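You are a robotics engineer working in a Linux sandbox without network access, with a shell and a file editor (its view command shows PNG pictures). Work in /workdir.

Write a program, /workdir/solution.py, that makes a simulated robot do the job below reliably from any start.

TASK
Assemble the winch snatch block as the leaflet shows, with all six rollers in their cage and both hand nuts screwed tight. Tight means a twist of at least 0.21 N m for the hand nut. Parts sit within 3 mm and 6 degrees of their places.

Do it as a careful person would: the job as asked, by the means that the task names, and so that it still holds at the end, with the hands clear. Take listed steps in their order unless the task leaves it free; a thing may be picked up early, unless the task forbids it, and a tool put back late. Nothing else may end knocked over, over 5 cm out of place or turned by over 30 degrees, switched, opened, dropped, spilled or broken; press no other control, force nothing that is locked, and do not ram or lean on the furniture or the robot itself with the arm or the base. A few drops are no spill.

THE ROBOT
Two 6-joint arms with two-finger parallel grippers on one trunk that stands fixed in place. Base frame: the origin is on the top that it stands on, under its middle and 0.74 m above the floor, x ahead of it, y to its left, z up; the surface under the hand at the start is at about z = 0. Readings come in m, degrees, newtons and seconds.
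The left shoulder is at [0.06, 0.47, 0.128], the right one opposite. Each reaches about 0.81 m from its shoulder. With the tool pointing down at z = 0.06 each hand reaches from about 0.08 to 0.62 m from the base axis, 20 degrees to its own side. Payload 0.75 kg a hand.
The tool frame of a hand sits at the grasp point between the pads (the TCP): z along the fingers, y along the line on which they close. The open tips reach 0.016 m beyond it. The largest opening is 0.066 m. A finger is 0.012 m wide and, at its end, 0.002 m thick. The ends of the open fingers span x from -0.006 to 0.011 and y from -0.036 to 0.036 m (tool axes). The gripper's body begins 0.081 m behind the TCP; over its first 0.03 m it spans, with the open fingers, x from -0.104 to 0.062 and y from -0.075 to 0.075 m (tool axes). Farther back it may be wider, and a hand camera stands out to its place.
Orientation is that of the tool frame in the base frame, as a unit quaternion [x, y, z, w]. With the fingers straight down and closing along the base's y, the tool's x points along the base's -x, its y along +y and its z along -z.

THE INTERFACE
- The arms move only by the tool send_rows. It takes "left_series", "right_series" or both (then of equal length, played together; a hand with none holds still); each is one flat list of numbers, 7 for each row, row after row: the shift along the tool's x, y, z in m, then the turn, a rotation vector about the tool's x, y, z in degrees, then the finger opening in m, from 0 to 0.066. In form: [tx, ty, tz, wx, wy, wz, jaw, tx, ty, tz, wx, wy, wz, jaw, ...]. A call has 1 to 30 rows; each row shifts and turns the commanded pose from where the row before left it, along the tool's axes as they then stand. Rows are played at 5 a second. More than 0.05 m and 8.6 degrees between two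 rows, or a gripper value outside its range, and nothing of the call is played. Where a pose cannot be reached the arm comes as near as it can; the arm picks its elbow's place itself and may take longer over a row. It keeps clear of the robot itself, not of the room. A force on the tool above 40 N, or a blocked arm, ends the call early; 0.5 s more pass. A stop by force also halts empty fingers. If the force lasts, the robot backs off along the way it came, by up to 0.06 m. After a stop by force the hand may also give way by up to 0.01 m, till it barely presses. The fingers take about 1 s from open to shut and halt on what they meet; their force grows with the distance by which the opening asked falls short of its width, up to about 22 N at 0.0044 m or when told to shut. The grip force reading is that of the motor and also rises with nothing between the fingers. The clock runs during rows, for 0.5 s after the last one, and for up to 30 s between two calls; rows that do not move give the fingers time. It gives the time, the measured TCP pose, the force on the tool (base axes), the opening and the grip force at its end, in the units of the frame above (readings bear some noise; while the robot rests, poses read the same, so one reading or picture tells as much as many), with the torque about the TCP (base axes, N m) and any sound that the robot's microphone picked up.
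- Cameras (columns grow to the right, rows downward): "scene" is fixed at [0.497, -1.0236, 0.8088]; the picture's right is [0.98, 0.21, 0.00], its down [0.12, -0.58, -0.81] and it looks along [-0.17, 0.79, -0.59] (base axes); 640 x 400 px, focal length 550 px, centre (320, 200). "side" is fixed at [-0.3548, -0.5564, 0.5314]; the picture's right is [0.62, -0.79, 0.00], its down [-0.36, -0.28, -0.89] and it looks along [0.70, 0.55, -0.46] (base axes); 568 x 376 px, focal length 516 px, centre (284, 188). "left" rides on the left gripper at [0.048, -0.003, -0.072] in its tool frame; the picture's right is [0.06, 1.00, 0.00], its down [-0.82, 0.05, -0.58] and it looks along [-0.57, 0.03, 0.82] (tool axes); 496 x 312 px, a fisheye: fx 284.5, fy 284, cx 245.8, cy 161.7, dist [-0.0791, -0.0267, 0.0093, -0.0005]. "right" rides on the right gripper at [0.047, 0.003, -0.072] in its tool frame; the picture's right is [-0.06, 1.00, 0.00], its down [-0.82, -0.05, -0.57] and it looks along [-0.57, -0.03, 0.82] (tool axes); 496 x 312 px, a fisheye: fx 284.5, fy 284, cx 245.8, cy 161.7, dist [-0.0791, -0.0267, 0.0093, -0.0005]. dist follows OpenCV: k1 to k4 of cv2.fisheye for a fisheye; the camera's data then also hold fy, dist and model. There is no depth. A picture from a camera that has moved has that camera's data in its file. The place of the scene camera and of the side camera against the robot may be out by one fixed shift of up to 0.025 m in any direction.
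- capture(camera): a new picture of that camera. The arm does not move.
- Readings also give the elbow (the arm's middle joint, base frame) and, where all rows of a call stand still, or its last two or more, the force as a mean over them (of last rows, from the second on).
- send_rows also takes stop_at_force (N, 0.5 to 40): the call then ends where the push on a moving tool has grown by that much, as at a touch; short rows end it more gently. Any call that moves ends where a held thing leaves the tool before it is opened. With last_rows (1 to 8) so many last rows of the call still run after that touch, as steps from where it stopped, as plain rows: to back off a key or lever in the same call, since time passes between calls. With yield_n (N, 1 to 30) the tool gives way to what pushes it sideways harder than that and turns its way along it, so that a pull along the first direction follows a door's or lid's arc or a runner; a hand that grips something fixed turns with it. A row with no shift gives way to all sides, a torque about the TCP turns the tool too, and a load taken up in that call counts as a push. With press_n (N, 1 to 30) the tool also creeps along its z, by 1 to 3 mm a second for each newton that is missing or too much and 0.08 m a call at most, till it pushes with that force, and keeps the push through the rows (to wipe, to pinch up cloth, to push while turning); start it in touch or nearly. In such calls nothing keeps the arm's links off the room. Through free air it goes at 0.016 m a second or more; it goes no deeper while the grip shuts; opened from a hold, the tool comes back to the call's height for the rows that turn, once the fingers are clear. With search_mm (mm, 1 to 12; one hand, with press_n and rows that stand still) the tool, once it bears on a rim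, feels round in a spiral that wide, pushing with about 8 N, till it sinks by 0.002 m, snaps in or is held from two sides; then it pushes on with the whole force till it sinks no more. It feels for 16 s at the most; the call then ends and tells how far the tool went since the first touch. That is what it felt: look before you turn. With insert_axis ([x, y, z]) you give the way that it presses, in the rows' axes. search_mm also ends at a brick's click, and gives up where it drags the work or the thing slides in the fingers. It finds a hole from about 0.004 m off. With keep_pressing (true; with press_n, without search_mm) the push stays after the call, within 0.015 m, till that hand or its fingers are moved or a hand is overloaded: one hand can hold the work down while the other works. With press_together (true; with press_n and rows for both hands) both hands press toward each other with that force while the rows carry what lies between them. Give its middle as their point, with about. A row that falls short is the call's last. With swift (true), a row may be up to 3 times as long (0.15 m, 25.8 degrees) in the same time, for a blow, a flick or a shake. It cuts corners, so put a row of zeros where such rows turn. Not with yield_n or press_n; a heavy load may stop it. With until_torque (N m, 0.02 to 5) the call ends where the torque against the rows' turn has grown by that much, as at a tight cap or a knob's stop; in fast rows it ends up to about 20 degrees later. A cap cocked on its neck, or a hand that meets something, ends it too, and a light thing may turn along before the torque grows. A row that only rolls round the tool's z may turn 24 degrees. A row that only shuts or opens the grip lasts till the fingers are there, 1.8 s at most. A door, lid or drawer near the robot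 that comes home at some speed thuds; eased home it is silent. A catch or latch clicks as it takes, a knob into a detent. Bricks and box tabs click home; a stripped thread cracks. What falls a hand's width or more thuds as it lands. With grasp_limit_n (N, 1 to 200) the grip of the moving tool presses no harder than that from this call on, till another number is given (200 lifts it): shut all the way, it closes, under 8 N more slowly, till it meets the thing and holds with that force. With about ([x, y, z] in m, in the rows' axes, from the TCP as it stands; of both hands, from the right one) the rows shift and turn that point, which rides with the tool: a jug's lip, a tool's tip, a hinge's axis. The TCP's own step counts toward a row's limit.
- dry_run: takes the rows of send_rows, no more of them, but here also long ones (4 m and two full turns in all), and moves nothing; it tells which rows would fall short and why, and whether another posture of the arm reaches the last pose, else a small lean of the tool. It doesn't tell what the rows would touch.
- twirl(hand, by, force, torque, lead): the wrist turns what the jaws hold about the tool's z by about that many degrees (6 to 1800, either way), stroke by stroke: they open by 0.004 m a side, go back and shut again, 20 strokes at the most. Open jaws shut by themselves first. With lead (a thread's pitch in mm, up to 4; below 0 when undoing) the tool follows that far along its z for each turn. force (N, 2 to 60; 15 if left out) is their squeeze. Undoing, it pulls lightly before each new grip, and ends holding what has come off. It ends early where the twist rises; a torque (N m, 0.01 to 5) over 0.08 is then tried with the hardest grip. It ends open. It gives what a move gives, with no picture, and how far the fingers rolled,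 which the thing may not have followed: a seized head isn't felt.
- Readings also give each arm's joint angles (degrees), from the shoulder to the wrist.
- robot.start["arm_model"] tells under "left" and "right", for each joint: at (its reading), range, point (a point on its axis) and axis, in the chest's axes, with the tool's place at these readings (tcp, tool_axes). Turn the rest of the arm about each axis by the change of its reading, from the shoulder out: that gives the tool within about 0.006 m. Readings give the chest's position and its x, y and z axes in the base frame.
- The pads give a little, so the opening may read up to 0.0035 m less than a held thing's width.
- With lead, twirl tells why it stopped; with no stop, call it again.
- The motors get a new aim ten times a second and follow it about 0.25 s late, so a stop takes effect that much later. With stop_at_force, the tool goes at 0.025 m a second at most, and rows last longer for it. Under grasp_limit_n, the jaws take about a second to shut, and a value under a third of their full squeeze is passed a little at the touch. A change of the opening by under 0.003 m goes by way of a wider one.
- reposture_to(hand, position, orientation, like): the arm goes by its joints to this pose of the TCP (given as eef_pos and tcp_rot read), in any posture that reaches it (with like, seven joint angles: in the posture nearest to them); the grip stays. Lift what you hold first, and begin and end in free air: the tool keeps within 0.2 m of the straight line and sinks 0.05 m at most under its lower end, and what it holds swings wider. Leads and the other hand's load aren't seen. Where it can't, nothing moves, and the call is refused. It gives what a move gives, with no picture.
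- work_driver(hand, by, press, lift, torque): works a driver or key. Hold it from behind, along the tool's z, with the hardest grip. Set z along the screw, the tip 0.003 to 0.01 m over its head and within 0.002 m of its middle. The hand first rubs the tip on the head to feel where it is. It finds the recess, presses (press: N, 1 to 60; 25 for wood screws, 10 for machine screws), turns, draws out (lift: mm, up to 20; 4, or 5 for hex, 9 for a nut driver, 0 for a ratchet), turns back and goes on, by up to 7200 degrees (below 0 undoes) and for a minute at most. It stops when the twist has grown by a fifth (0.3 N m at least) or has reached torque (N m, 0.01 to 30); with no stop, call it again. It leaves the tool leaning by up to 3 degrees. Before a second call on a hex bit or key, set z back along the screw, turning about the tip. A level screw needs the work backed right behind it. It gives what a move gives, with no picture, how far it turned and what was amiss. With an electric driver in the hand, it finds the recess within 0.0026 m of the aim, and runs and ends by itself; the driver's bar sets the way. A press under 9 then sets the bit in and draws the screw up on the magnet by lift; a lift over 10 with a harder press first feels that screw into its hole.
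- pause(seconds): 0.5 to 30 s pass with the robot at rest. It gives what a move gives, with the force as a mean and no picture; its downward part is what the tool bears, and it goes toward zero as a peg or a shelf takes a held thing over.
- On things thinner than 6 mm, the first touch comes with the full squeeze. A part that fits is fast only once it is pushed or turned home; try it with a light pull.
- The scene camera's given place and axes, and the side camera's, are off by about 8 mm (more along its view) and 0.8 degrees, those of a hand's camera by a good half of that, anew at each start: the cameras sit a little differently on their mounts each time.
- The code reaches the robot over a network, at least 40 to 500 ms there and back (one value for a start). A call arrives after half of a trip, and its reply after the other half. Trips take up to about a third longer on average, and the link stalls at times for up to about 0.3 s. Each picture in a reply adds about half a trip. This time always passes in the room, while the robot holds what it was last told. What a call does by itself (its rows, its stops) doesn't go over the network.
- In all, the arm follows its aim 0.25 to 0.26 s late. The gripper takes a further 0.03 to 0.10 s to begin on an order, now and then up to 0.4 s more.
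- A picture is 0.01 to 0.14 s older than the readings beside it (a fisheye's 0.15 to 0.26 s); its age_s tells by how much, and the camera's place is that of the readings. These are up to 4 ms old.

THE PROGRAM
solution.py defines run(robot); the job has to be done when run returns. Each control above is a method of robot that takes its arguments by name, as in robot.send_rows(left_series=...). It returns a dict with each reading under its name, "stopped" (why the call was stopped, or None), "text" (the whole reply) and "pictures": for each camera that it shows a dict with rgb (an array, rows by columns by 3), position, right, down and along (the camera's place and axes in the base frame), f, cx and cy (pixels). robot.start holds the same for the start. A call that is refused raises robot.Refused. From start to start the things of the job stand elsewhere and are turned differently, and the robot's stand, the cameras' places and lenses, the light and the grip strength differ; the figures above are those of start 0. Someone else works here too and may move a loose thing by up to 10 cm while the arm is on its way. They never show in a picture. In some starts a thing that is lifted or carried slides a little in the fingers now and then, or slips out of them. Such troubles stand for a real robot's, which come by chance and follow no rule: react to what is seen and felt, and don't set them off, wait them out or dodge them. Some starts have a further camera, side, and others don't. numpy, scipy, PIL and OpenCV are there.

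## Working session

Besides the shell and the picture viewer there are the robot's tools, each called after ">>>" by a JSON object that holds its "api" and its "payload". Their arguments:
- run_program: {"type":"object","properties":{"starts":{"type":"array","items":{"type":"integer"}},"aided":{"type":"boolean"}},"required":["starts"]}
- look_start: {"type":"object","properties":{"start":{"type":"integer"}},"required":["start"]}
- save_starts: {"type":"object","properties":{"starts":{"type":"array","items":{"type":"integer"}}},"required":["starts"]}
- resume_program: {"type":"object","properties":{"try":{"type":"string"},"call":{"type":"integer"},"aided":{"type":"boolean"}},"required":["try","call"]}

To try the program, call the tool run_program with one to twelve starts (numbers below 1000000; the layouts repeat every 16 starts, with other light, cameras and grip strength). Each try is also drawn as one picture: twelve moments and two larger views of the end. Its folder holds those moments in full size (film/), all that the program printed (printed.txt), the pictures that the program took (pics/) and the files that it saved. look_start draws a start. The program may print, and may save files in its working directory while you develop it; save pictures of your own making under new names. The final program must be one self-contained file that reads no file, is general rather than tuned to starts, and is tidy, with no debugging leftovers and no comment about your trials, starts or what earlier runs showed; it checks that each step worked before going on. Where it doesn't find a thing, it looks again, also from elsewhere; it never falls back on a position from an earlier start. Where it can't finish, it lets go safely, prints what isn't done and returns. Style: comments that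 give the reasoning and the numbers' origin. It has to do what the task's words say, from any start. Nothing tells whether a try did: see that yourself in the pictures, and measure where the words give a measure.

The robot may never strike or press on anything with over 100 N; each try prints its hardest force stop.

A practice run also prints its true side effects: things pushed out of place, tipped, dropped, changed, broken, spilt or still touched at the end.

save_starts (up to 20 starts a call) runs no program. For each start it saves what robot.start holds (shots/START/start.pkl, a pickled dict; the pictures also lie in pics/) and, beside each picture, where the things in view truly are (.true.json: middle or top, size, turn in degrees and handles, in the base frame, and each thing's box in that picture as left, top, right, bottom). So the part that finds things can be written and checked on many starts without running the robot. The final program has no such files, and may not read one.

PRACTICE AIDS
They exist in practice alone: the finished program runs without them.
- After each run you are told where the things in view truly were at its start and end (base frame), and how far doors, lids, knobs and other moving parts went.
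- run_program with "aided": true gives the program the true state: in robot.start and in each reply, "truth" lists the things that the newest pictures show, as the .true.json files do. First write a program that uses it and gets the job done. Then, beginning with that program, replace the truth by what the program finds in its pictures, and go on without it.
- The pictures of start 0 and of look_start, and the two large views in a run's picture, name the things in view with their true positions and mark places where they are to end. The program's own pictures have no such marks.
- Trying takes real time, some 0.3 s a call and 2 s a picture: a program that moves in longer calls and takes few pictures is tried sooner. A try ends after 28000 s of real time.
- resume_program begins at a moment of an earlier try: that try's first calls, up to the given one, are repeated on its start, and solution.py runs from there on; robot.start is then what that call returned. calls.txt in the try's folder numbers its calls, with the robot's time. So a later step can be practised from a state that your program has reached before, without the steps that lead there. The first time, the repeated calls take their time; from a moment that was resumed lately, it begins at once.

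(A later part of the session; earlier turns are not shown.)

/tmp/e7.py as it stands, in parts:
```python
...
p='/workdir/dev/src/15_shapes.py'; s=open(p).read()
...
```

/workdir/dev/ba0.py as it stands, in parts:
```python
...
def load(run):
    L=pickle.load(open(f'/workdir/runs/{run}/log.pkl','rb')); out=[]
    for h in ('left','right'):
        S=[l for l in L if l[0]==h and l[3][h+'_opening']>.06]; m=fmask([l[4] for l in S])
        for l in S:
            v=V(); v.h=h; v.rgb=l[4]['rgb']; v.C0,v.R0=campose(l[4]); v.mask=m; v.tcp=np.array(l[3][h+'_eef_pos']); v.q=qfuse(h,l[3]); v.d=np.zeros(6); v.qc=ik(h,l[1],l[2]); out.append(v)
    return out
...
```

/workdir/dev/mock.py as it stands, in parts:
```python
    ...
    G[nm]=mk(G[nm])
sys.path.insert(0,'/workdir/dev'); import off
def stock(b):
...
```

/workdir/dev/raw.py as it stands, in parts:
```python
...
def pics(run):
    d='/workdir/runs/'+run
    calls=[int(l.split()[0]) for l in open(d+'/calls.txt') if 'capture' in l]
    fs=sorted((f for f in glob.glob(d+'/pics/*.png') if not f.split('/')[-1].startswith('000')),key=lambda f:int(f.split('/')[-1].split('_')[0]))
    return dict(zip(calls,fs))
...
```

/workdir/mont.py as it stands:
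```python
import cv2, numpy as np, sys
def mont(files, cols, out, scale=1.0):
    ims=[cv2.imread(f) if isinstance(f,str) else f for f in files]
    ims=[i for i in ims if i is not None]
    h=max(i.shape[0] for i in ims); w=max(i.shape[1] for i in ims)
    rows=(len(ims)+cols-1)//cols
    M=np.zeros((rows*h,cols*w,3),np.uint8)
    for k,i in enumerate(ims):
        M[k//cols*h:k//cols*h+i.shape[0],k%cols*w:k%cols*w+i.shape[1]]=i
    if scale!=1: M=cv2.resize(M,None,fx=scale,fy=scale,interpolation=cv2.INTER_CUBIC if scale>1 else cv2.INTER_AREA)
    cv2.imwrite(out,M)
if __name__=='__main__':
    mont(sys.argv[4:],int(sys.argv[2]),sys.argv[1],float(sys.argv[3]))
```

>>> {"api": "run_program", "payload": {"starts": [90,99,100,101,102,103,104,105,106,107,108,110]}}

```text
start 90: the program ran to its end; ended at 1999 s after 1420 calls; force stops 0; side effects: none; picture: runs/033_start90/film.png
truly, at the start (base frame, m): lower cheek middle [0.243, 0.083, 0.031], turned -107.0 degrees; thrust washer middle [0.333, -0.133, 0.014], turned -90.0 degrees; thrust washer middle [0.333, -0.211, 0.014], turned -90.0 degrees; inner race middle [0.122, -0.322, 0.011], turned 113.0 degrees; rope sheave middle [0.301, 0.407, 0.015], turned -92.0 degrees; roller cage middle [0.396, 0.126, 0.01], turned -49.0 degrees; steel roller middle [0.282, -0.078, 0.01], turned -117.0 degrees; steel roller middle [0.424, -0.058, 0.01], turned 135.0 degrees; steel roller middle [0.228, -0.099, 0.01], turned -23.0 degrees; steel roller middle [0.325, -0.346, 0.01], turned 153.0 degrees; steel roller middle [0.318, -0.39, 0.01], turned 78.0 degrees; steel roller middle [0.209, -0.163, 0.01], turned -174.0 degrees; spacer bush middle [0.453, -0.01, 0.015], turned 33.0 degrees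; anchor eye middle [0.469, -0.206, 0.012], turned -90.0 degrees; upper cheek middle [0.433, 0.358, 0.024], turned -92.0 degrees; hand nut middle [0.162, -0.225, 0.009], turned -22.0 degrees
truly, at the end (base frame, m): lower cheek middle [0.243, 0.083, 0.031], turned -108.0 degrees; thrust washer middle [0.255, 0.119, 0.036], turned -121.0 degrees; thrust washer middle [0.255, 0.12, 0.01], turned -48.0 degrees; inner race middle [0.255, 0.12, 0.023], turned 172.0 degrees; rope sheave middle [0.255, 0.12, 0.023], turned -125.0 degrees; roller cage middle [0.255, 0.12, 0.022], turned -48.0 degrees; steel roller middle [0.24, 0.136, 0.023], turned -89.0 degrees; steel roller middle [0.261, 0.141, 0.023], turned 122.0 degrees; steel roller middle [0.233, 0.114, 0.023], turned -12.0 degrees; steel roller middle [0.27, 0.104, 0.023], turned 164.0 degrees; steel roller middle [0.276, 0.125, 0.023], turned -128.0 degrees; spacer bush middle [0.226, 0.03, 0.023], turned 41.0 degrees; anchor eye middle [0.215, -0.004, 0.015], turned -109.0 degrees; upper cheek middle [0.245, 0.091, 0.05], turned -107.0 degrees; hand nut middle [0.226, 0.029, 0.052], turned -10.0 degrees; hand nut middle [0.255, 0.12, 0.052], turned -16.0 degrees
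Trying again, as the roller has slipped.
The snatch block is assembled, and both hand nuts are tight.

start 99: the program ran to its end; ended at 1503 s after 1335 calls; force stops 0; side effects: none; picture: runs/033_start99/film.png
truly, at the start (base frame, m): lower cheek middle [0.335, 0.09, 0.031], turned -91.0 degrees; thrust washer middle [0.333, -0.133, 0.014], turned -90.0 degrees; thrust washer middle [0.333, -0.211, 0.014], turned -90.0 degrees; inner race middle [0.478, -0.018, 0.011], turned -174.0 degrees; rope sheave middle [0.297, 0.342, 0.015], turned -89.0 degrees; roller cage middle [0.213, 0.106, 0.01], turned -101.0 degrees; steel roller middle [0.445, 0.106, 0.01], turned 69.0 degrees; steel roller middle [0.462, -0.311, 0.014], turned -32.0 degrees; steel roller middle [0.224, -0.013, 0.01], turned 63.0 degrees; steel roller middle [0.33, -0.286, 0.014], turned 121.0 degrees; steel roller middle [0.324, -0.315, 0.014], turned -41.0 degrees; steel roller middle [0.192, -0.092, 0.01], turned -38.0 degrees; spacer bush middle [0.467, -0.1, 0.019], turned -101.0 degrees; anchor eye middle [0.457, -0.191, 0.012], turned -136.0 degrees; upper cheek middle [0.429, 0.366, 0.024], turned -89.0 degrees; hand nut middle [0.471, 0.061, 0.009], turned 110.0 degrees
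truly, at the end (base frame, m): lower cheek middle [0.335, 0.09, 0.031], turned -91.0 degrees; thrust washer middle [0.336, 0.13, 0.01], turned -120.0 degrees; thrust washer middle [0.336, 0.129, 0.036], turned -46.0 degrees; inner race middle [0.336, 0.129, 0.023], turned -160.0 degrees; rope sheave middle [0.336, 0.129, 0.023], turned -106.0 degrees; roller cage middle [0.337, 0.129, 0.022], turned -91.0 degrees; steel roller middle [0.316, 0.118, 0.023], turned 148.0 degrees; steel roller middle [0.337, 0.151, 0.023], turned -10.0 degrees; steel roller middle [0.336, 0.107, 0.024], turned 71.0 degrees; steel roller middle [0.356, 0.118, 0.023], turned -147.0 degrees; steel roller middle [0.355, 0.14, 0.023], turned 95.0 degrees; steel roller middle [0.318, 0.14, 0.023], turned 104.0 degrees; spacer bush middle [0.334, 0.035, 0.023], turned -24.0 degrees; anchor eye middle [0.333, -0.001, 0.015], turned -92.0 degrees; upper cheek middle [0.335, 0.1, 0.05], turned -91.0 degrees; hand nut middle [0.334, 0.034, 0.052], turned 144.0 degrees
The snatch block is assembled, and both hand nuts are tight.

start 100: the program ran to its end; ended at 1812 s after 1477 calls; force stops 0; side effects: none; picture: runs/033_start100/film.png
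truly, at the start (base frame, m): lower cheek middle [0.32, 0.095, 0.031], turned -90.0 degrees; thrust washer middle [0.333, -0.133, 0.014], turned -90.0 degrees; thrust washer middle [0.333, -0.211, 0.014], turned -90.0 degrees; inner race middle [0.427, -0.371, 0.011], turned 40.0 degrees; rope sheave middle [0.296, 0.358, 0.015], turned 8.0 degrees; roller cage middle [0.179, 0.214, 0.01], turned -107.0 degrees; steel roller middle [0.487, -0.049, 0.01], turned -133.0 degrees; steel roller middle [0.489, -0.292, 0.014], turned 54.0 degrees; steel roller middle [0.35, -0.339, 0.01], turned 103.0 degrees; steel roller middle [0.174, -0.244, 0.01], turned 168.0 degrees; steel roller middle [0.227, 0.07, 0.01], turned -167.0 degrees; steel roller middle [0.134, -0.22, 0.01], turned 92.0 degrees; spacer bush middle [0.414, 0.106, 0.015], turned 75.0 degrees; anchor eye middle [0.324, -0.05, 0.008], turned -179.0 degrees; upper cheek middle [0.484, 0.396, 0.024], turned -20.0 degrees; hand nut middle [0.491, 0.024, 0.009], turned 81.0 degrees
truly, at the end (base frame, m): lower cheek middle [0.32, 0.095, 0.031], turned -90.0 degrees; thrust washer middle [0.32, 0.133, 0.01], turned 0.0 degrees; inner race middle [0.32, 0.133, 0.023], turned 155.0 degrees; rope sheave middle [0.321, 0.133, 0.023], turned -21.0 degrees; roller cage middle [0.321, 0.133, 0.022], turned -91.0 degrees; spacer bush middle [0.32, 0.039, 0.023], turned 66.0 degrees; anchor eye middle [0.319, 0.003, 0.015], turned -91.0 degrees; upper cheek middle [0.32, 0.103, 0.05], turned -90.0 degrees; hand nut middle [0.32, 0.134, 0.052], turned 2.0 degrees; hand nut middle [0.32, 0.039, 0.052], turned -97.0 degrees; orange t-shirt middle [0.331, 0.574, 0.036], its own corners (two of the hem, then the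 upper outer ends) [[0.253, 0.62, 0.006], [0.422, 0.627, 0.007], [0.383, 0.587, 0.006], [0.305, 0.568, 0.005]], the middle of its top edge [0.419, 0.539, 0.017], 18% lying open; sheave tray middle [0.375, 0.352, 0.006], turned -90.0 degrees; t-shirt basket middle [0.33, 0.662, 0.03], turned -180.0 degrees; green t-shirt middle [0.319, 0.729, 0.041], its own corners (two of the hem, then the upper outer ends) [[0.422, 0.729, 0.006], [0.289, 0.746, 0.006], [0.295, 0.674, 0.005], [0.355, 0.748, 0.024]], the middle of its top edge [0.394, 0.722, 0.023], 16% lying open; roller tray middle [0.375, -0.205, 0.006], turned -90.0 degrees
The snatch block is assembled, and both hand nuts are tight.

start 101: the program ran to its end; ended at 1929 s after 1506 calls; force stops 0; side effects: none; picture: runs/033_start101/film.png
truly, at the start (base frame, m): lower cheek middle [0.252, 0.107, 0.031], turned -165.0 degrees; thrust washer middle [0.333, -0.133, 0.014], turned -90.0 degrees; thrust washer middle [0.333, -0.211, 0.014], turned -90.0 degrees; inner race middle [0.403, -0.382, 0.011], turned -133.0 degrees; rope sheave middle [0.298, 0.394, 0.015], turned -91.0 degrees; roller cage middle [0.451, 0.033, 0.01], turned 173.0 degrees; steel roller middle [0.46, -0.044, 0.01], turned 143.0 degrees; steel roller middle [0.109, -0.356, 0.01], turned -140.0 degrees; steel roller middle [0.314, -0.359, 0.01], turned -49.0 degrees; steel roller middle [0.198, -0.036, 0.01], turned 145.0 degrees; steel roller middle [0.456, -0.288, 0.014], turned 134.0 degrees; steel roller middle [0.392, -0.119, 0.014], turned 136.0 degrees; spacer bush middle [0.585, -0.204, 0.015], turned -29.0 degrees; anchor eye middle [0.471, -0.164, 0.012], turned -98.0 degrees; upper cheek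 middle [0.432, 0.349, 0.024], turned -91.0 degrees; hand nut middle [0.217, -0.212, 0.009], turned -66.0 degrees
truly, at the end (base frame, m): lower cheek middle [0.251, 0.107, 0.031], turned -166.0 degrees; thrust washer middle [0.289, 0.117, 0.036], turned -90.0 degrees; thrust washer middle [0.289, 0.118, 0.01], turned 14.0 degrees; inner race middle [0.289, 0.117, 0.023], turned -27.0 degrees; rope sheave middle [0.288, 0.116, 0.023], turned -121.0 degrees; roller cage middle [0.288, 0.116, 0.022], turned -106.0 degrees; steel roller middle [0.267, 0.111, 0.024], turned 166.0 degrees; steel roller middle [0.296, 0.138, 0.023], turned -152.0 degrees; steel roller middle [0.282, 0.095, 0.023], turned -8.0 degrees; steel roller middle [0.31, 0.122, 0.023], turned -136.0 degrees; steel roller middle [0.273, 0.133, 0.023], turned -111.0 degrees; steel roller middle [0.304, 0.101, 0.023], turned 55.0 degrees; spacer bush middle [0.196, 0.093, 0.023], turned 174.0 degrees; anchor eye middle [0.161, 0.084, 0.015], turned -165.0 degrees; upper cheek middle [0.26, 0.11, 0.05], turned -166.0 degrees; hand nut middle [0.197, 0.094, 0.052], turned 19.0 degrees
Trying again, as the roller is not where it was.
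The snatch block is assembled, and both hand nuts are tight.

start 102: the program ran to its end; ended at 1495 s after 1208 calls; force stops 0; side effects: none; picture: runs/033_start102/film.png
truly, at the start (base frame, m): lower cheek middle [0.243, 0.03, 0.031], turned 7.0 degrees; thrust washer middle [0.333, -0.133, 0.014], turned -90.0 degrees; thrust washer middle [0.333, -0.211, 0.014], turned -90.0 degrees; inner race middle [0.316, -0.284, 0.015], turned 149.0 degrees; rope sheave middle [0.303, 0.397, 0.015], turned -90.0 degrees; roller cage middle [0.179, 0.202, 0.01], turned 78.0 degrees; steel roller middle [0.471, -0.02, 0.01], turned 91.0 degrees; steel roller middle [0.404, -0.217, 0.014], turned -159.0 degrees; steel roller middle [0.405, -0.156, 0.014], turned -94.0 degrees; steel roller middle [0.176, -0.104, 0.01], turned 25.0 degrees; steel roller middle [0.309, -0.376, 0.01], turned 30.0 degrees; steel roller middle [0.18, -0.248, 0.01], turned 55.0 degrees; spacer bush middle [0.466, 0.135, 0.015], turned 67.0 degrees; anchor eye middle [0.469, -0.206, 0.012], turned -90.0 degrees; upper cheek middle [0.437, 0.354, 0.024], turned -90.0 degrees; hand nut middle [0.417, 0.027, 0.009], turned -165.0 degrees
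truly, at the end (base frame, m): lower cheek middle [0.242, 0.031, 0.031], turned 7.0 degrees; thrust washer middle [0.203, 0.026, 0.036], turned -68.0 degrees; thrust washer middle [0.204, 0.027, 0.01], turned -68.0 degrees; inner race middle [0.204, 0.026, 0.023], turned -158.0 degrees; rope sheave middle [0.204, 0.026, 0.023], turned -144.0 degrees; roller cage middle [0.204, 0.026, 0.022], turned 68.0 degrees; steel roller middle [0.195, 0.006, 0.023], turned 20.0 degrees; steel roller middle [0.183, 0.024, 0.023], turned 179.0 degrees; steel roller middle [0.226, 0.029, 0.024], turned -124.0 degrees; steel roller middle [0.19, 0.044, 0.023], turned 66.0 degrees; steel roller middle [0.212, 0.047, 0.023], turned 87.0 degrees; steel roller middle [0.218, 0.007, 0.023], turned 122.0 degrees; spacer bush middle [0.298, 0.037, 0.023], turned 46.0 degrees; anchor eye middle [0.334, 0.041, 0.015], turned 7.0 degrees; upper cheek middle [0.234, 0.029, 0.05], turned 7.0 degrees; hand nut middle [0.298, 0.037, 0.052], turned 104.0 degrees
Trying again, as the roller is not where it was.
The snatch block is assembled, and both hand nuts are tight.

start 103: the program ran to its end; ended at 1732 s after 1328 calls; force stops 0; side effects: none; picture: runs/033_start103/film.png
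truly, at the start (base frame, m): lower cheek middle [0.192, 0.103, 0.031], turned 172.0 degrees; thrust washer middle [0.333, -0.133, 0.014], turned -90.0 degrees; thrust washer middle [0.333, -0.211, 0.014], turned -90.0 degrees; inner race middle [0.434, -0.002, 0.011], turned -168.0 degrees; rope sheave middle [0.305, 0.41, 0.015], turned -90.0 degrees; roller cage middle [0.203, 0.25, 0.01], turned 95.0 degrees; steel roller middle [0.297, -0.377, 0.01], turned -129.0 degrees; steel roller middle [0.48, 0.017, 0.01], turned -28.0 degrees; steel roller middle [0.201, -0.413, 0.01], turned -71.0 degrees; steel roller middle [0.24, -0.381, 0.01], turned -34.0 degrees; steel roller middle [0.26, -0.054, 0.01], turned 176.0 degrees; steel roller middle [0.495, -0.118, 0.014], turned 5.0 degrees; spacer bush middle [0.341, -0.071, 0.015], turned -171.0 degrees; anchor eye middle [0.451, -0.23, 0.012], turned 151.0 degrees; upper cheek middle [0.439, 0.367, 0.024], turned -90.0 degrees; hand nut middle [0.478, -0.357, 0.009], turned 104.0 degrees
truly, at the end (base frame, m): lower cheek middle [0.192, 0.103, 0.031], turned 171.0 degrees; thrust washer middle [0.232, 0.097, 0.01], turned -53.0 degrees; thrust washer middle [0.231, 0.097, 0.036], turned -22.0 degrees; inner race middle [0.232, 0.097, 0.023], turned -146.0 degrees; rope sheave middle [0.232, 0.096, 0.023], turned -127.0 degrees; roller cage middle [0.232, 0.097, 0.022], turned 53.0 degrees; steel roller middle [0.21, 0.1, 0.024], turned -3.0 degrees; steel roller middle [0.245, 0.115, 0.023], turned 136.0 degrees; steel roller middle [0.241, 0.076, 0.023], turned 35.0 degrees; steel roller middle [0.254, 0.095, 0.023], turned -128.0 degrees; steel roller middle [0.225, 0.117, 0.023], turned -4.0 degrees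; spacer bush middle [0.137, 0.111, 0.023], turned 170.0 degrees; anchor eye middle [0.101, 0.116, 0.015], turned 171.0 degrees; upper cheek middle [0.201, 0.101, 0.05], turned 171.0 degrees; hand nut middle [0.231, 0.097, 0.052], turned 130.0 degrees; hand nut middle [0.137, 0.111, 0.052], turned -45.0 degrees
The snatch block is assembled, and both hand nuts are tight.

start 104: the program ran to its end; ended at 2012 s after 1473 calls; force stops 0; side effects: none; picture: runs/033_start104/film.png
truly, at the start (base frame, m): lower cheek middle [0.274, 0.104, 0.031], turned -1.0 degrees; thrust washer middle [0.333, -0.133, 0.014], turned -90.0 degrees; thrust washer middle [0.333, -0.211, 0.014], turned -90.0 degrees; inner race middle [0.119, -0.257, 0.011], turned -67.0 degrees; rope sheave middle [0.303, 0.397, 0.015], turned -90.0 degrees; roller cage middle [0.326, 0.276, 0.014], turned 20.0 degrees; steel roller middle [0.197, -0.017, 0.01], turned 93.0 degrees; steel roller middle [0.197, -0.185, 0.01], turned 94.0 degrees; steel roller middle [0.432, -0.101, 0.014], turned -127.0 degrees; steel roller middle [0.072, -0.219, 0.01], turned -2.0 degrees; steel roller middle [0.489, -0.116, 0.014], turned 38.0 degrees; steel roller middle [0.148, -0.119, 0.01], turned 163.0 degrees; spacer bush middle [0.454, 0.033, 0.015], turned 104.0 degrees; anchor eye middle [0.445, -0.256, 0.012], turned 140.0 degrees; upper cheek middle [0.437, 0.354, 0.024], turned -90.0 degrees; hand nut middle [0.323, -0.048, 0.009], turned -124.0 degrees
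truly, at the end (base frame, m): lower cheek middle [0.274, 0.103, 0.031], turned -1.0 degrees; thrust washer middle [0.235, 0.103, 0.036], turned -106.0 degrees; thrust washer middle [0.235, 0.103, 0.01], turned -16.0 degrees; inner race middle [0.236, 0.104, 0.023], turned 21.0 degrees; rope sheave middle [0.236, 0.104, 0.023], turned -136.0 degrees; roller cage middle [0.235, 0.104, 0.022], turned -2.0 degrees; steel roller middle [0.246, 0.084, 0.023], turned 111.0 degrees; steel roller middle [0.214, 0.104, 0.023], turned 58.0 degrees; steel roller middle [0.258, 0.103, 0.023], turned 143.0 degrees; steel roller middle [0.247, 0.124, 0.023], turned -41.0 degrees; steel roller middle [0.225, 0.085, 0.023], turned -169.0 degrees; spacer bush middle [0.33, 0.102, 0.023], turned 90.0 degrees; anchor eye middle [0.366, 0.101, 0.015], turned -1.0 degrees; upper cheek middle [0.265, 0.103, 0.05], turned -1.0 degrees; hand nut middle [0.235, 0.104, 0.052], turned -136.0 degrees; hand nut middle [0.33, 0.102, 0.052], turned -37.0 degrees
Trying again, as the roller has slipped.
The snatch block is assembled, and both hand nuts are tight.

start 105: the program ran to its end; ended at 1489 s after 1188 calls; force stops 0; side effects: none; picture: runs/033_start105/film.png
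truly, at the start (base frame, m): lower cheek middle [0.286, 0.088, 0.031], turned 57.0 degrees; thrust washer middle [0.333, -0.133, 0.014], turned -90.0 degrees; thrust washer middle [0.333, -0.211, 0.014], turned -90.0 degrees; inner race middle [0.389, -0.058, 0.011], turned -87.0 degrees; rope sheave middle [0.303, 0.397, 0.015], turned -90.0 degrees; roller cage middle [0.181, 0.312, 0.01], turned 139.0 degrees; steel roller middle [0.226, -0.214, 0.01], turned 31.0 degrees; steel roller middle [0.483, 0.167, 0.01], turned 19.0 degrees; steel roller middle [0.203, -0.073, 0.01], turned -64.0 degrees; steel roller middle [0.426, 0.024, 0.01], turned 102.0 degrees; steel roller middle [0.385, -0.186, 0.014], turned -33.0 degrees; steel roller middle [0.35, -0.286, 0.014], turned -42.0 degrees; spacer bush middle [0.457, -0.033, 0.015], turned -10.0 degrees; anchor eye middle [0.46, -0.198, 0.012], turned 92.0 degrees; upper cheek middle [0.485, 0.406, 0.024], turned 173.0 degrees; hand nut middle [0.152, -0.065, 0.009], turned 25.0 degrees
truly, at the end (base frame, m): lower cheek middle [0.285, 0.089, 0.031], turned 57.0 degrees; thrust washer middle [0.264, 0.056, 0.036], turned -48.0 degrees; thrust washer middle [0.264, 0.057, 0.01], turned -78.0 degrees; inner race middle [0.264, 0.057, 0.023], turned -88.0 degrees; rope sheave middle [0.264, 0.057, 0.023], turned -138.0 degrees; roller cage middle [0.265, 0.057, 0.022], turned 118.0 degrees; steel roller middle [0.286, 0.055, 0.023], turned -152.0 degrees; steel roller middle [0.274, 0.037, 0.023], turned -16.0 degrees; steel roller middle [0.253, 0.038, 0.023], turned -10.0 degrees; steel roller middle [0.276, 0.076, 0.024], turned -27.0 degrees; steel roller middle [0.254, 0.077, 0.023], turned 55.0 degrees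; spacer bush middle [0.316, 0.137, 0.023], turned 27.0 degrees; anchor eye middle [0.335, 0.167, 0.015], turned 57.0 degrees; upper cheek middle [0.281, 0.081, 0.05], turned 57.0 degrees; hand nut middle [0.316, 0.136, 0.052], turned 65.0 degrees; hand nut middle [0.264, 0.056, 0.052], turned -168.0 degrees
The snatch block is assembled, and both hand nuts are tight.

start 106: the program ran to its end; ended at 1871 s after 1353 calls; force stops 0; side effects: none; picture: runs/033_start106/film.png
truly, at the start (base frame, m): lower cheek middle [0.243, 0.083, 0.031], turned -107.0 degrees; thrust washer middle [0.333, -0.133, 0.014], turned -90.0 degrees; thrust washer middle [0.333, -0.211, 0.014], turned -90.0 degrees; inner race middle [0.122, -0.322, 0.011], turned 113.0 degrees; rope sheave middle [0.301, 0.407, 0.015], turned -92.0 degrees; roller cage middle [0.396, 0.126, 0.01], turned -49.0 degrees; steel roller middle [0.282, -0.078, 0.01], turned -117.0 degrees; steel roller middle [0.424, -0.058, 0.01], turned 135.0 degrees; steel roller middle [0.228, -0.099, 0.01], turned -23.0 degrees; steel roller middle [0.325, -0.346, 0.01], turned 153.0 degrees; steel roller middle [0.318, -0.39, 0.01], turned 78.0 degrees; steel roller middle [0.209, -0.163, 0.01], turned -174.0 degrees; spacer bush middle [0.453, -0.01, 0.015], turned 33.0 degrees; anchor eye middle [0.469, -0.206, 0.012], turned -90.0 degrees; upper cheek middle [0.433, 0.358, 0.024], turned -92.0 degrees; hand nut middle [0.162, -0.225, 0.009], turned -22.0 degrees
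truly, at the end (base frame, m): lower cheek middle [0.241, 0.085, 0.031], turned -108.0 degrees; thrust washer middle [0.254, 0.122, 0.01], turned -138.0 degrees; thrust washer middle [0.253, 0.122, 0.036], turned -19.0 degrees; inner race middle [0.254, 0.122, 0.023], turned -156.0 degrees; rope sheave middle [0.255, 0.122, 0.023], turned -125.0 degrees; roller cage middle [0.254, 0.122, 0.022], turned -47.0 degrees; steel roller middle [0.26, 0.143, 0.023], turned -119.0 degrees; steel roller middle [0.247, 0.101, 0.024], turned 165.0 degrees; steel roller middle [0.233, 0.117, 0.023], turned 21.0 degrees; steel roller middle [0.269, 0.106, 0.023], turned 168.0 degrees; steel roller middle [0.275, 0.128, 0.023], turned -139.0 degrees; steel roller middle [0.239, 0.138, 0.023], turned 175.0 degrees; spacer bush middle [0.223, 0.033, 0.023], turned 11.0 degrees; anchor eye middle [0.212, -0.001, 0.015], turned -109.0 degrees; upper cheek middle [0.244, 0.094, 0.05], turned -108.0 degrees; hand nut middle [0.223, 0.032, 0.052], turned -54.0 degrees
The snatch block is assembled, and both hand nuts are tight.

start 107: the program ran to its end; ended at 2252 s after 1472 calls; force stops 0; side effects: none; picture: runs/033_start107/film.png
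truly, at the start (base frame, m): lower cheek middle [0.383, 0.1, 0.031], turned 90.0 degrees; thrust washer middle [0.333, -0.133, 0.014], turned -90.0 degrees; thrust washer middle [0.333, -0.211, 0.014], turned -90.0 degrees; inner race middle [0.445, -0.287, 0.015], turned 46.0 degrees; rope sheave middle [0.176, 0.239, 0.011], turned 103.0 degrees; roller cage middle [0.189, 0.063, 0.01], turned -88.0 degrees; steel roller middle [0.226, -0.273, 0.01], turned 52.0 degrees; steel roller middle [0.463, -0.124, 0.014], turned -94.0 degrees; steel roller middle [0.323, -0.038, 0.01], turned -165.0 degrees; steel roller middle [0.438, -0.029, 0.01], turned -43.0 degrees; steel roller middle [0.233, -0.351, 0.01], turned 90.0 degrees; steel roller middle [0.459, -0.182, 0.014], turned 25.0 degrees; spacer bush middle [0.532, -0.261, 0.015], turned -108.0 degrees; anchor eye middle [0.134, -0.038, 0.008], turned -150.0 degrees; upper cheek middle [0.428, 0.364, 0.024], turned -88.0 degrees; hand nut middle [0.342, -0.397, 0.009], turned 52.0 degrees
truly, at the end (base frame, m): lower cheek middle [0.381, 0.101, 0.031], turned 90.0 degrees; thrust washer middle [0.382, 0.062, 0.01], turned -120.0 degrees; thrust washer middle [0.382, 0.062, 0.036], turned 1.0 degrees; inner race middle [0.382, 0.062, 0.023], turned 93.0 degrees; rope sheave middle [0.381, 0.061, 0.023], turned 119.0 degrees; roller cage middle [0.381, 0.061, 0.022], turned -26.0 degrees; steel roller middle [0.4, 0.074, 0.024], turned -147.0 degrees; steel roller middle [0.362, 0.071, 0.023], turned -18.0 degrees; steel roller middle [0.382, 0.04, 0.023], turned 139.0 degrees; steel roller middle [0.38, 0.084, 0.024], turned -134.0 degrees; steel roller middle [0.401, 0.051, 0.023], turned -177.0 degrees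; steel roller middle [0.363, 0.049, 0.023], turned 38.0 degrees; spacer bush middle [0.381, 0.157, 0.023], turned -7.0 degrees; anchor eye middle [0.382, 0.192, 0.018], turned 89.0 degrees; upper cheek middle [0.382, 0.092, 0.05], turned 90.0 degrees; hand nut middle [0.381, 0.157, 0.052], turned 144.0 degrees
Trying again, as the roller is not where it was.
The snatch block is assembled, and both hand nuts are tight.

start 108: the program ran to its end; ended at 1767 s after 1512 calls; force stops 0; side effects: none; picture: runs/033_start108/film.png
truly, at the start (base frame, m): lower cheek middle [0.394, 0.052, 0.031], turned -100.0 degrees; thrust washer middle [0.333, -0.133, 0.014], turned -90.0 degrees; thrust washer middle [0.333, -0.211, 0.014], turned -90.0 degrees; inner race middle [0.458, -0.191, 0.015], turned -101.0 degrees; rope sheave middle [0.303, 0.397, 0.015], turned -90.0 degrees; roller cage middle [0.197, 0.154, 0.01], turned -126.0 degrees; steel roller middle [0.503, 0.129, 0.01], turned 70.0 degrees; steel roller middle [0.27, -0.095, 0.014], turned 170.0 degrees; steel roller middle [0.502, -0.03, 0.01], turned 131.0 degrees; steel roller middle [0.175, -0.292, 0.01], turned 84.0 degrees; steel roller middle [0.48, -0.361, 0.01], turned -75.0 degrees; steel roller middle [0.462, -0.312, 0.014], turned 28.0 degrees; spacer bush middle [0.196, -0.15, 0.015], turned 115.0 degrees; anchor eye middle [0.568, -0.258, 0.008], turned -84.0 degrees; upper cheek middle [0.437, 0.354, 0.024], turned -90.0 degrees; hand nut middle [0.399, -0.238, 0.013], turned -139.0 degrees
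truly, at the end (base frame, m): lower cheek middle [0.373, 0.088, 0.031], turned -109.0 degrees; thrust washer middle [0.385, 0.125, 0.01], turned -124.0 degrees; thrust washer middle [0.385, 0.125, 0.036], turned -4.0 degrees; inner race middle [0.385, 0.124, 0.023], turned 15.0 degrees; rope sheave middle [0.387, 0.124, 0.023], turned -125.0 degrees; roller cage middle [0.386, 0.124, 0.022], turned -109.0 degrees; steel roller middle [0.408, 0.129, 0.023], turned 41.0 degrees; spacer bush middle [0.354, 0.036, 0.023], turned 104.0 degrees; anchor eye middle [0.342, 0.002, 0.015], turned -110.0 degrees; upper cheek middle [0.376, 0.096, 0.05], turned -109.0 degrees; hand nut middle [0.386, 0.125, 0.052], turned -109.0 degrees; hand nut middle [0.354, 0.035, 0.052], turned -57.0 degrees; orange t-shirt middle [0.331, 0.574, 0.036], its own corners (two of the hem, then the upper outer ends) [[0.253, 0.62, 0.006], [0.422, 0.627, 0.007], [0.383, 0.587, 0.006], [0.305, 0.568, 0.005]], the middle of its top edge [0.419, 0.539, 0.017], 18% lying open; sheave tray middle [0.375, 0.352, 0.006], turned -90.0 degrees; t-shirt basket middle [0.33, 0.662, 0.03], turned -180.0 degrees; green t-shirt middle [0.319, 0.729, 0.041], its own corners (two of the hem, then the upper outer ends) [[0.422, 0.729, 0.006], [0.289, 0.746, 0.006], [0.295, 0.674, 0.005], [0.355, 0.748, 0.024]], the middle of its top edge [0.394, 0.722, 0.023], 16% lying open
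Trying again, as the roller is not where it was.
The snatch block is assembled, and both hand nuts are tight.

start 110: the program ran to its end; ended at 2082 s after 1473 calls; force stops 0; side effects: none; picture: runs/033_start110/film.png
truly, at the start (base frame, m): lower cheek middle [0.318, 0.131, 0.031], turned 176.0 degrees; thrust washer middle [0.333, -0.133, 0.014], turned -90.0 degrees; thrust washer middle [0.333, -0.211, 0.014], turned -90.0 degrees; inner race middle [0.315, -0.067, 0.011], turned 173.0 degrees; rope sheave middle [0.302, 0.415, 0.015], turned -91.0 degrees; roller cage middle [0.266, 0.312, 0.014], turned -11.0 degrees; steel roller middle [0.315, -0.404, 0.01], turned -71.0 degrees; steel roller middle [0.098, -0.144, 0.01], turned 161.0 degrees; steel roller middle [0.188, -0.097, 0.01], turned -8.0 degrees; steel roller middle [0.217, -0.006, 0.01], turned -15.0 degrees; steel roller middle [0.465, -0.062, 0.006], turned -176.0 degrees; steel roller middle [0.444, -0.158, 0.014], turned -81.0 degrees; spacer bush middle [0.403, -0.199, 0.019], turned -87.0 degrees; anchor eye middle [0.463, -0.258, 0.012], turned 93.0 degrees; upper cheek middle [0.435, 0.371, 0.024], turned -91.0 degrees; hand nut middle [0.421, -0.419, 0.009], turned -164.0 degrees
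truly, at the end (base frame, m): lower cheek middle [0.318, 0.131, 0.031], turned 176.0 degrees; thrust washer middle [0.356, 0.129, 0.036], turned -64.0 degrees; thrust washer middle [0.357, 0.128, 0.01], turned -64.0 degrees; inner race middle [0.356, 0.128, 0.023], turned -88.0 degrees; rope sheave middle [0.356, 0.128, 0.023], turned -140.0 degrees; steel roller middle [0.344, 0.109, 0.023], turned -65.0 degrees; steel roller middle [0.368, 0.146, 0.023], turned 139.0 degrees; steel roller middle [0.379, 0.126, 0.023], turned 59.0 degrees; steel roller middle [0.367, 0.108, 0.023], turned -17.0 degrees; steel roller middle [0.347, 0.148, 0.023], turned -11.0 degrees; spacer bush middle [0.261, 0.135, 0.023], turned -13.0 degrees; anchor eye middle [0.226, 0.138, 0.015], turned 175.0 degrees; upper cheek middle [0.326, 0.131, 0.05], turned 176.0 degrees; hand nut middle [0.262, 0.135, 0.052], turned -86.0 degrees; hand nut middle [0.357, 0.128, 0.052], turned -92.0 degrees; orange t-shirt middle [0.331, 0.574, 0.036], its own corners (two of the hem, then the upper outer ends) [[0.253, 0.62, 0.006], [0.422, 0.627, 0.007], [0.383, 0.587, 0.006], [0.305, 0.568, 0.005]], the middle of its top edge [0.419, 0.539, 0.017], 18% lying open
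The snatch block is assembled, and both hand nuts are tight.
```

```bash
cd /workdir; cat dev/raw.py; head -c 1200 runs/033_start100/calls.txt; echo; sed -n 700,712p runs/033_start100/calls.txt | cut -c1-250; ls runs/033_start100/pics | head -5; ls /tmp/*.py | tr '\n' ' '
```

```text
# raw.py RUN cols scale call... : montage of a tidy run's own pictures (by call number in calls.txt)
import sys,glob,cv2,re; sys.path.insert(0,'/workdir')
from mont import mont
def pics(run):
    d='/workdir/runs/'+run
    calls=[int(l.split()[0]) for l in open(d+'/calls.txt') if 'capture' in l]
    fs=sorted((f for f in glob.glob(d+'/pics/*.png') if not f.split('/')[-1].startswith('000')),key=lambda f:int(f.split('/')[-1].split('_')[0]))
    return dict(zip(calls,fs))
if __name__=='__main__':
    P=pics(sys.argv[1]); ims=[]
    for n in map(int,sys.argv[4:]):
        im=cv2.imread(P[n])[20:280,106:386].copy(); cv2.putText(im,str(n),(5,15),0,.5,(0,255,255),1); ims.append(im)
    mont(ims,int(sys.argv[2]),'/workdir/v/a.png',float(sys.argv[3]))
1 0.1 s dry_run
2 3.2 s send_rows
3 3.3 s dry_run
4 7.4 s send_rows
5 7.7 s capture
6 8.0 s dry_run
7 11.6 s send_rows
8 11.9 s capture
9 12.1 s dry_run
10 14.8 s send_rows
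11 15.1 s capture
12 15.3 s dry_run
13 17.8 s send_rows
14 18.1 s capture
15 18.3 s dry_run
16 21.7 s send_rows
17 22.0 s capture
18 22.3 s dry_run
19 27.1 s send_rows
20 27.5 s capture
21 27.8 s dry_run
22 31.6 s send_rows
23 32.0 s capture
24 32.2 s dry_run
25 35.2 s send_rows
26 35.6 s capture
27 35.8 s dry_run
28 38.2 s send_rows
29 38.6 s capture
30 38.8 s dry_run
31 42.4 s send_rows
32 42.5 s dry_run
33 45.8 s send_rows
34 46.1 s capture
35 46.3 s dry_run
36 49.0 s send_rows
37 49.3 s capture
38 49.5 s dry_run
39 52.0 s send_rows
40 52.3 s capture
41 52.5 s dry_run
42 55.3 s send_rows
43 55.6 s capture
44 55.9 s dry_run
45 58.5 s send_rows
46 58.8 s capture
47 59.1 s dry_run
48 63.9 s send_rows
49 64.2 s capture
50 64.5 s dry_run
51 66.5 s send_rows
52 66.8 s capture
53 67.0 s dry_run
54 69.5 s send_rows
55 69.8 s capture
56 70.0 s dry_run
57 72.6 s send_rows
58 73.0 s capture
59 73.2 s dry_run
60 76.2 s send_rows
61 76.6 s capture
62 76.8 s dry_run
63 80.4 s send_rows
64 80.8 s capture
65 81.0 s dry_run
6
700 857.6 s send_rows
701 857.9 s capture
702 859.5 s send_rows
703 861.0 s send_rows
704 862.4 s send_rows
705 863.5 s send_rows
706 863.8 s capture
707 865.1 s send_rows
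708 866.1 s send_rows
709 867.1 s send_rows
710 868.2 s send_rows
711 869.2 s send_rows
712 870.0 s send_rows
000_left.json
000_left.png
000_right.json
000_right.png
000_scene.json
/tmp/a.py /tmp/b.py /tmp/c1.py /tmp/c10.py /tmp/c11.py /tmp/c12.py /tmp/c13.py /tmp/c14.py /tmp/c15.py /tmp/c16.py /tmp/c2.py /tmp/c3.py /tmp/c4.py /tmp/c5.py /tmp/c6.py /tmp/c7.py /tmp/c8.py /tmp/c9.py /tmp/chk.py /tmp/d1.py /tmp/d2.py /tmp/e.py /tmp/e1.py /tmp/e10.py /tmp/e11.py /tmp/e12.py /tmp/e2.py /tmp/e3.py /tmp/e4.py /tmp/e5.py /tmp/e6.py /tmp/e7.py /tmp/e8.py /tmp/e9.py /tmp/final_023.py /tmp/final_try.py /tmp/sol022.py /tmp/t1.py /tmp/t2.py /tmp/t3.py /tmp/t4.py /tmp/t5.py /tmp/t6.py /tmp/t7.py 
```

View /workdir/runs/033_start100/film.png

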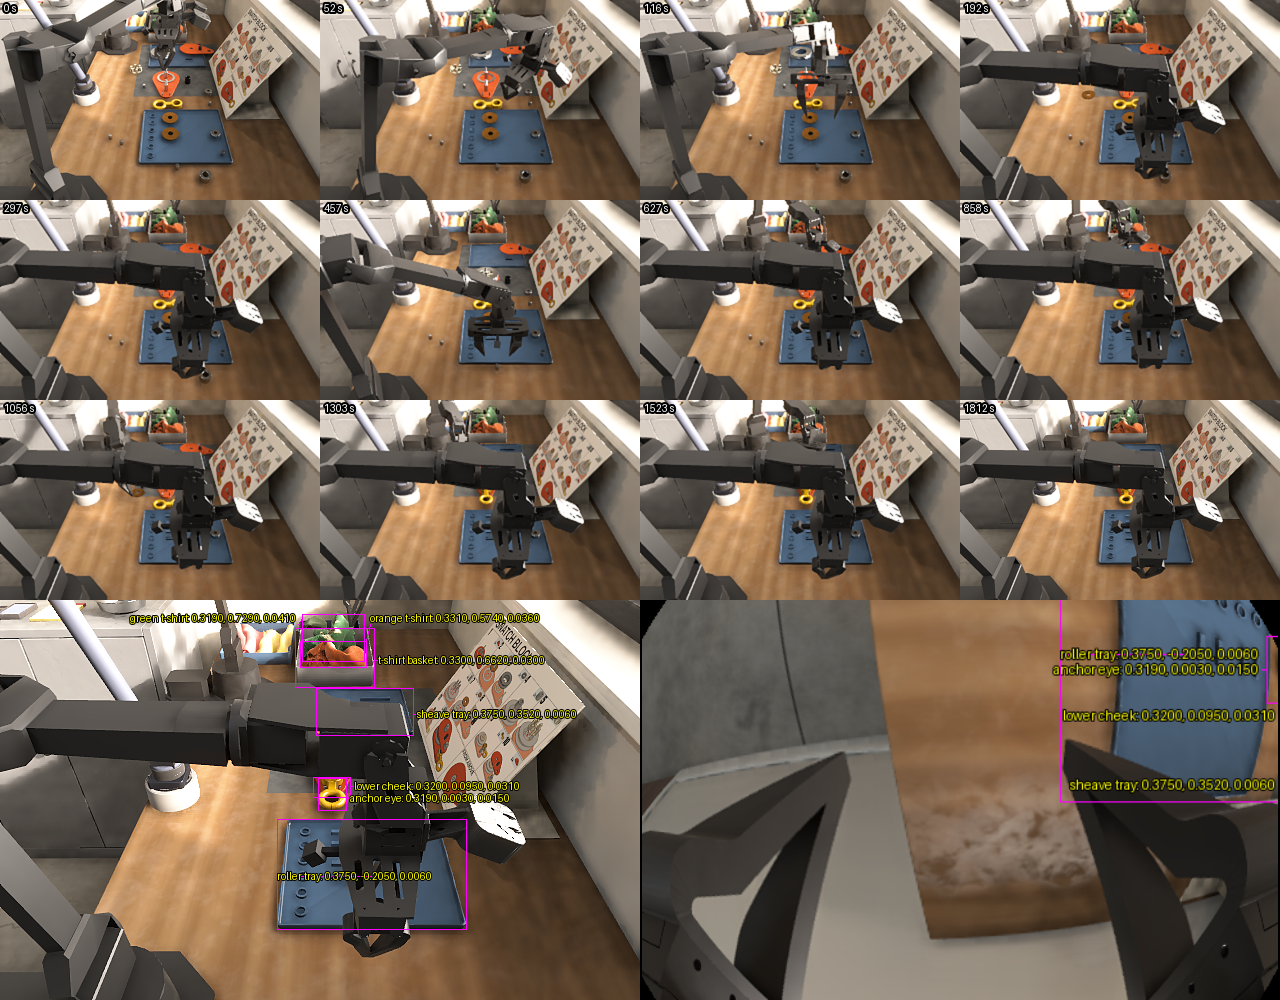

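```bash
cd /workdir && cat > dev/ver.py <<'E'
# ver.py RUNPREFIX start:x,y ... : the look after the last roller, after the second washer, and the last picture
import sys,json,cv2,numpy as np; sys.path[:0]=['/workdir','/workdir/dev']
from mont import mont
import raw
def proj(c,P):
    q=(np.atleast_2d(P)/1000-c['position'])@np.array([c['right'],c['down'],c['along']]).T
    return cv2.fisheye.distortPoints((q[:,:2]/q[:,2:])[None],np.array([[c['f'],0,c['cx']],[0,c['fy'],c['cy']],[0,0,1]]),np.array(c['dist']))[0]
ims=[]
for a in sys.argv[2:]:
    s,xy=a.split(':'); xy=np.array(xy.split(','),float); P=raw.pics(f'{sys.argv[1]}_start{s}'); L=[]
    for n,f in P.items():
        c=json.load(open(f[:-3]+'json')); p=np.array(c['position'])*1000
        if np.hypot(*(p[:2]-xy))<75 and 164<p[2]<184 or n==max(P):
            im=cv2.imread(f); u=proj(c,np.r_[xy,34])[0]; r=62 if n<max(P) else 150
            L.append((n,cv2.resize(cv2.getRectSubPix(im,(2*r,2*r),tuple(map(float,u))),(250,250),interpolation=cv2.INTER_CUBIC)))
    sat=np.array([np.median(cv2.cvtColor(i[75:175,75:175],cv2.COLOR_BGR2HSV)[...,1]) for _,i in L[:-1]])
    k=max(i for i in range(len(sat)-1) if sat[i]<(np.median(sat[4:9])+sat[:2].mean())/2 and L[i][0]<.8*max(P))
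    for n,i in (L[k],L[k+1],L[-1]): cv2.putText(i,f'{s} c{n}',(3,14),0,.5,(0,255,255),1); ims.append(i)
mont(ims,6,'/workdir/v/a.png')
E
python3 dev/ver.py 033 90:255,120 99:336,129 100:320,133 101:289,117 102:204,26 103:232,97 104:235,104 105:264,57 106:254,122 107:382,62 108:385,125 110:356,128
```

```text
(no output)
```

View /workdir/v/a.png

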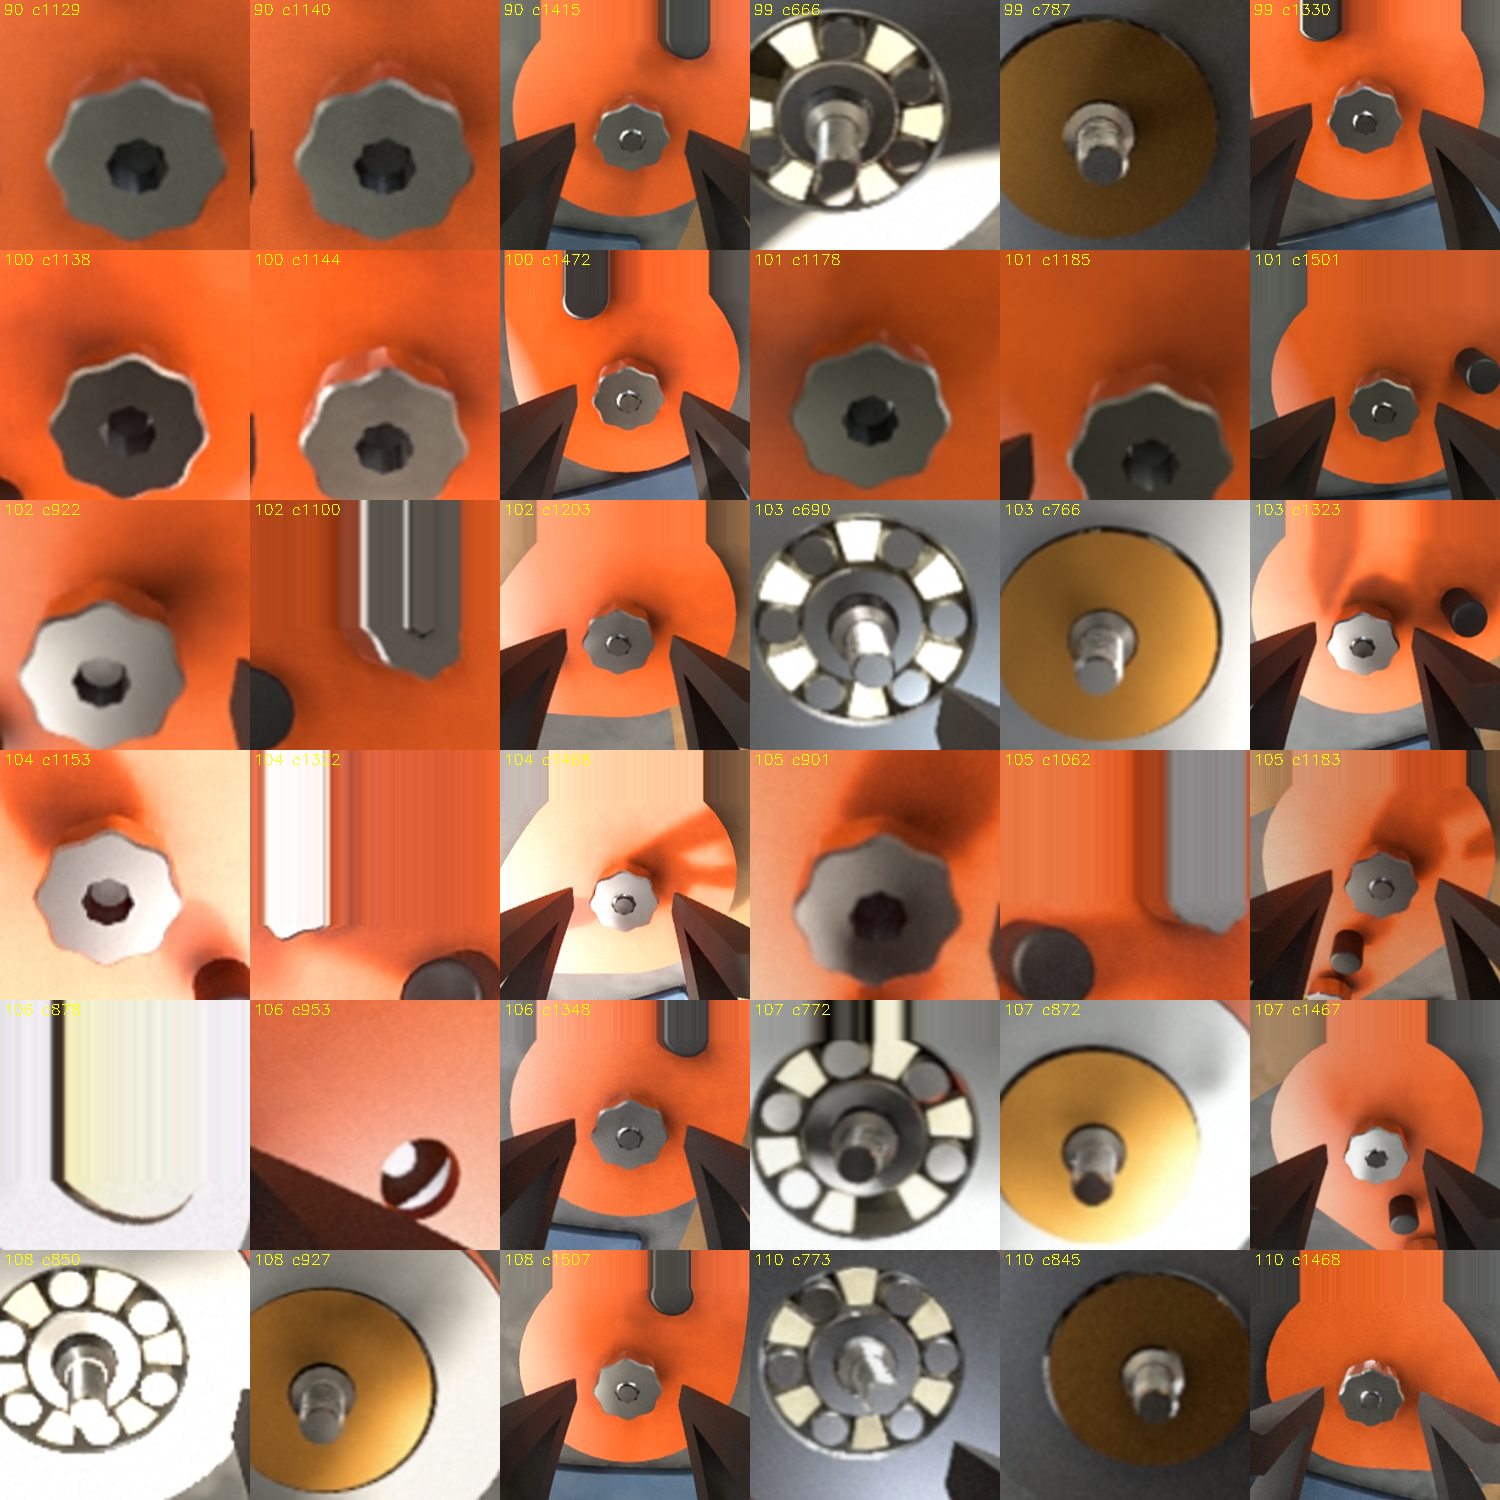

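```bash
cd /workdir && python3 - <<'E'
s=open('dev/ver.py').read()
a=s.index("    sat=np.array"); b=s.index("mont(ims")
s=s[:a]+"""    sat=np.array([np.median(cv2.cvtColor(i[50:200,50:200],cv2.COLOR_BGR2HSV)[...,1]) for _,i in L[:-1]])
    k=next(i for i in range(9,len(sat)) if sat[i]>100)
    for n,i in L[k-3:k+1]: cv2.putText(i,f'{s} c{n}',(3,14),0,.5,(0,255,255),1); ims.append(cv2.resize(i,(200,200),interpolation=cv2.INTER_AREA))
"""+s[b:].replace('ims,6','ims,8')
open('dev/ver.py','w').write(s.replace('r=62','r=72'))
E
python3 dev/ver.py 033 90:255,120 100:320,133 103:232,97 104:235,104 105:264,57 108:385,125 110:356,128 107:382,62
```

```text
(no output)
```

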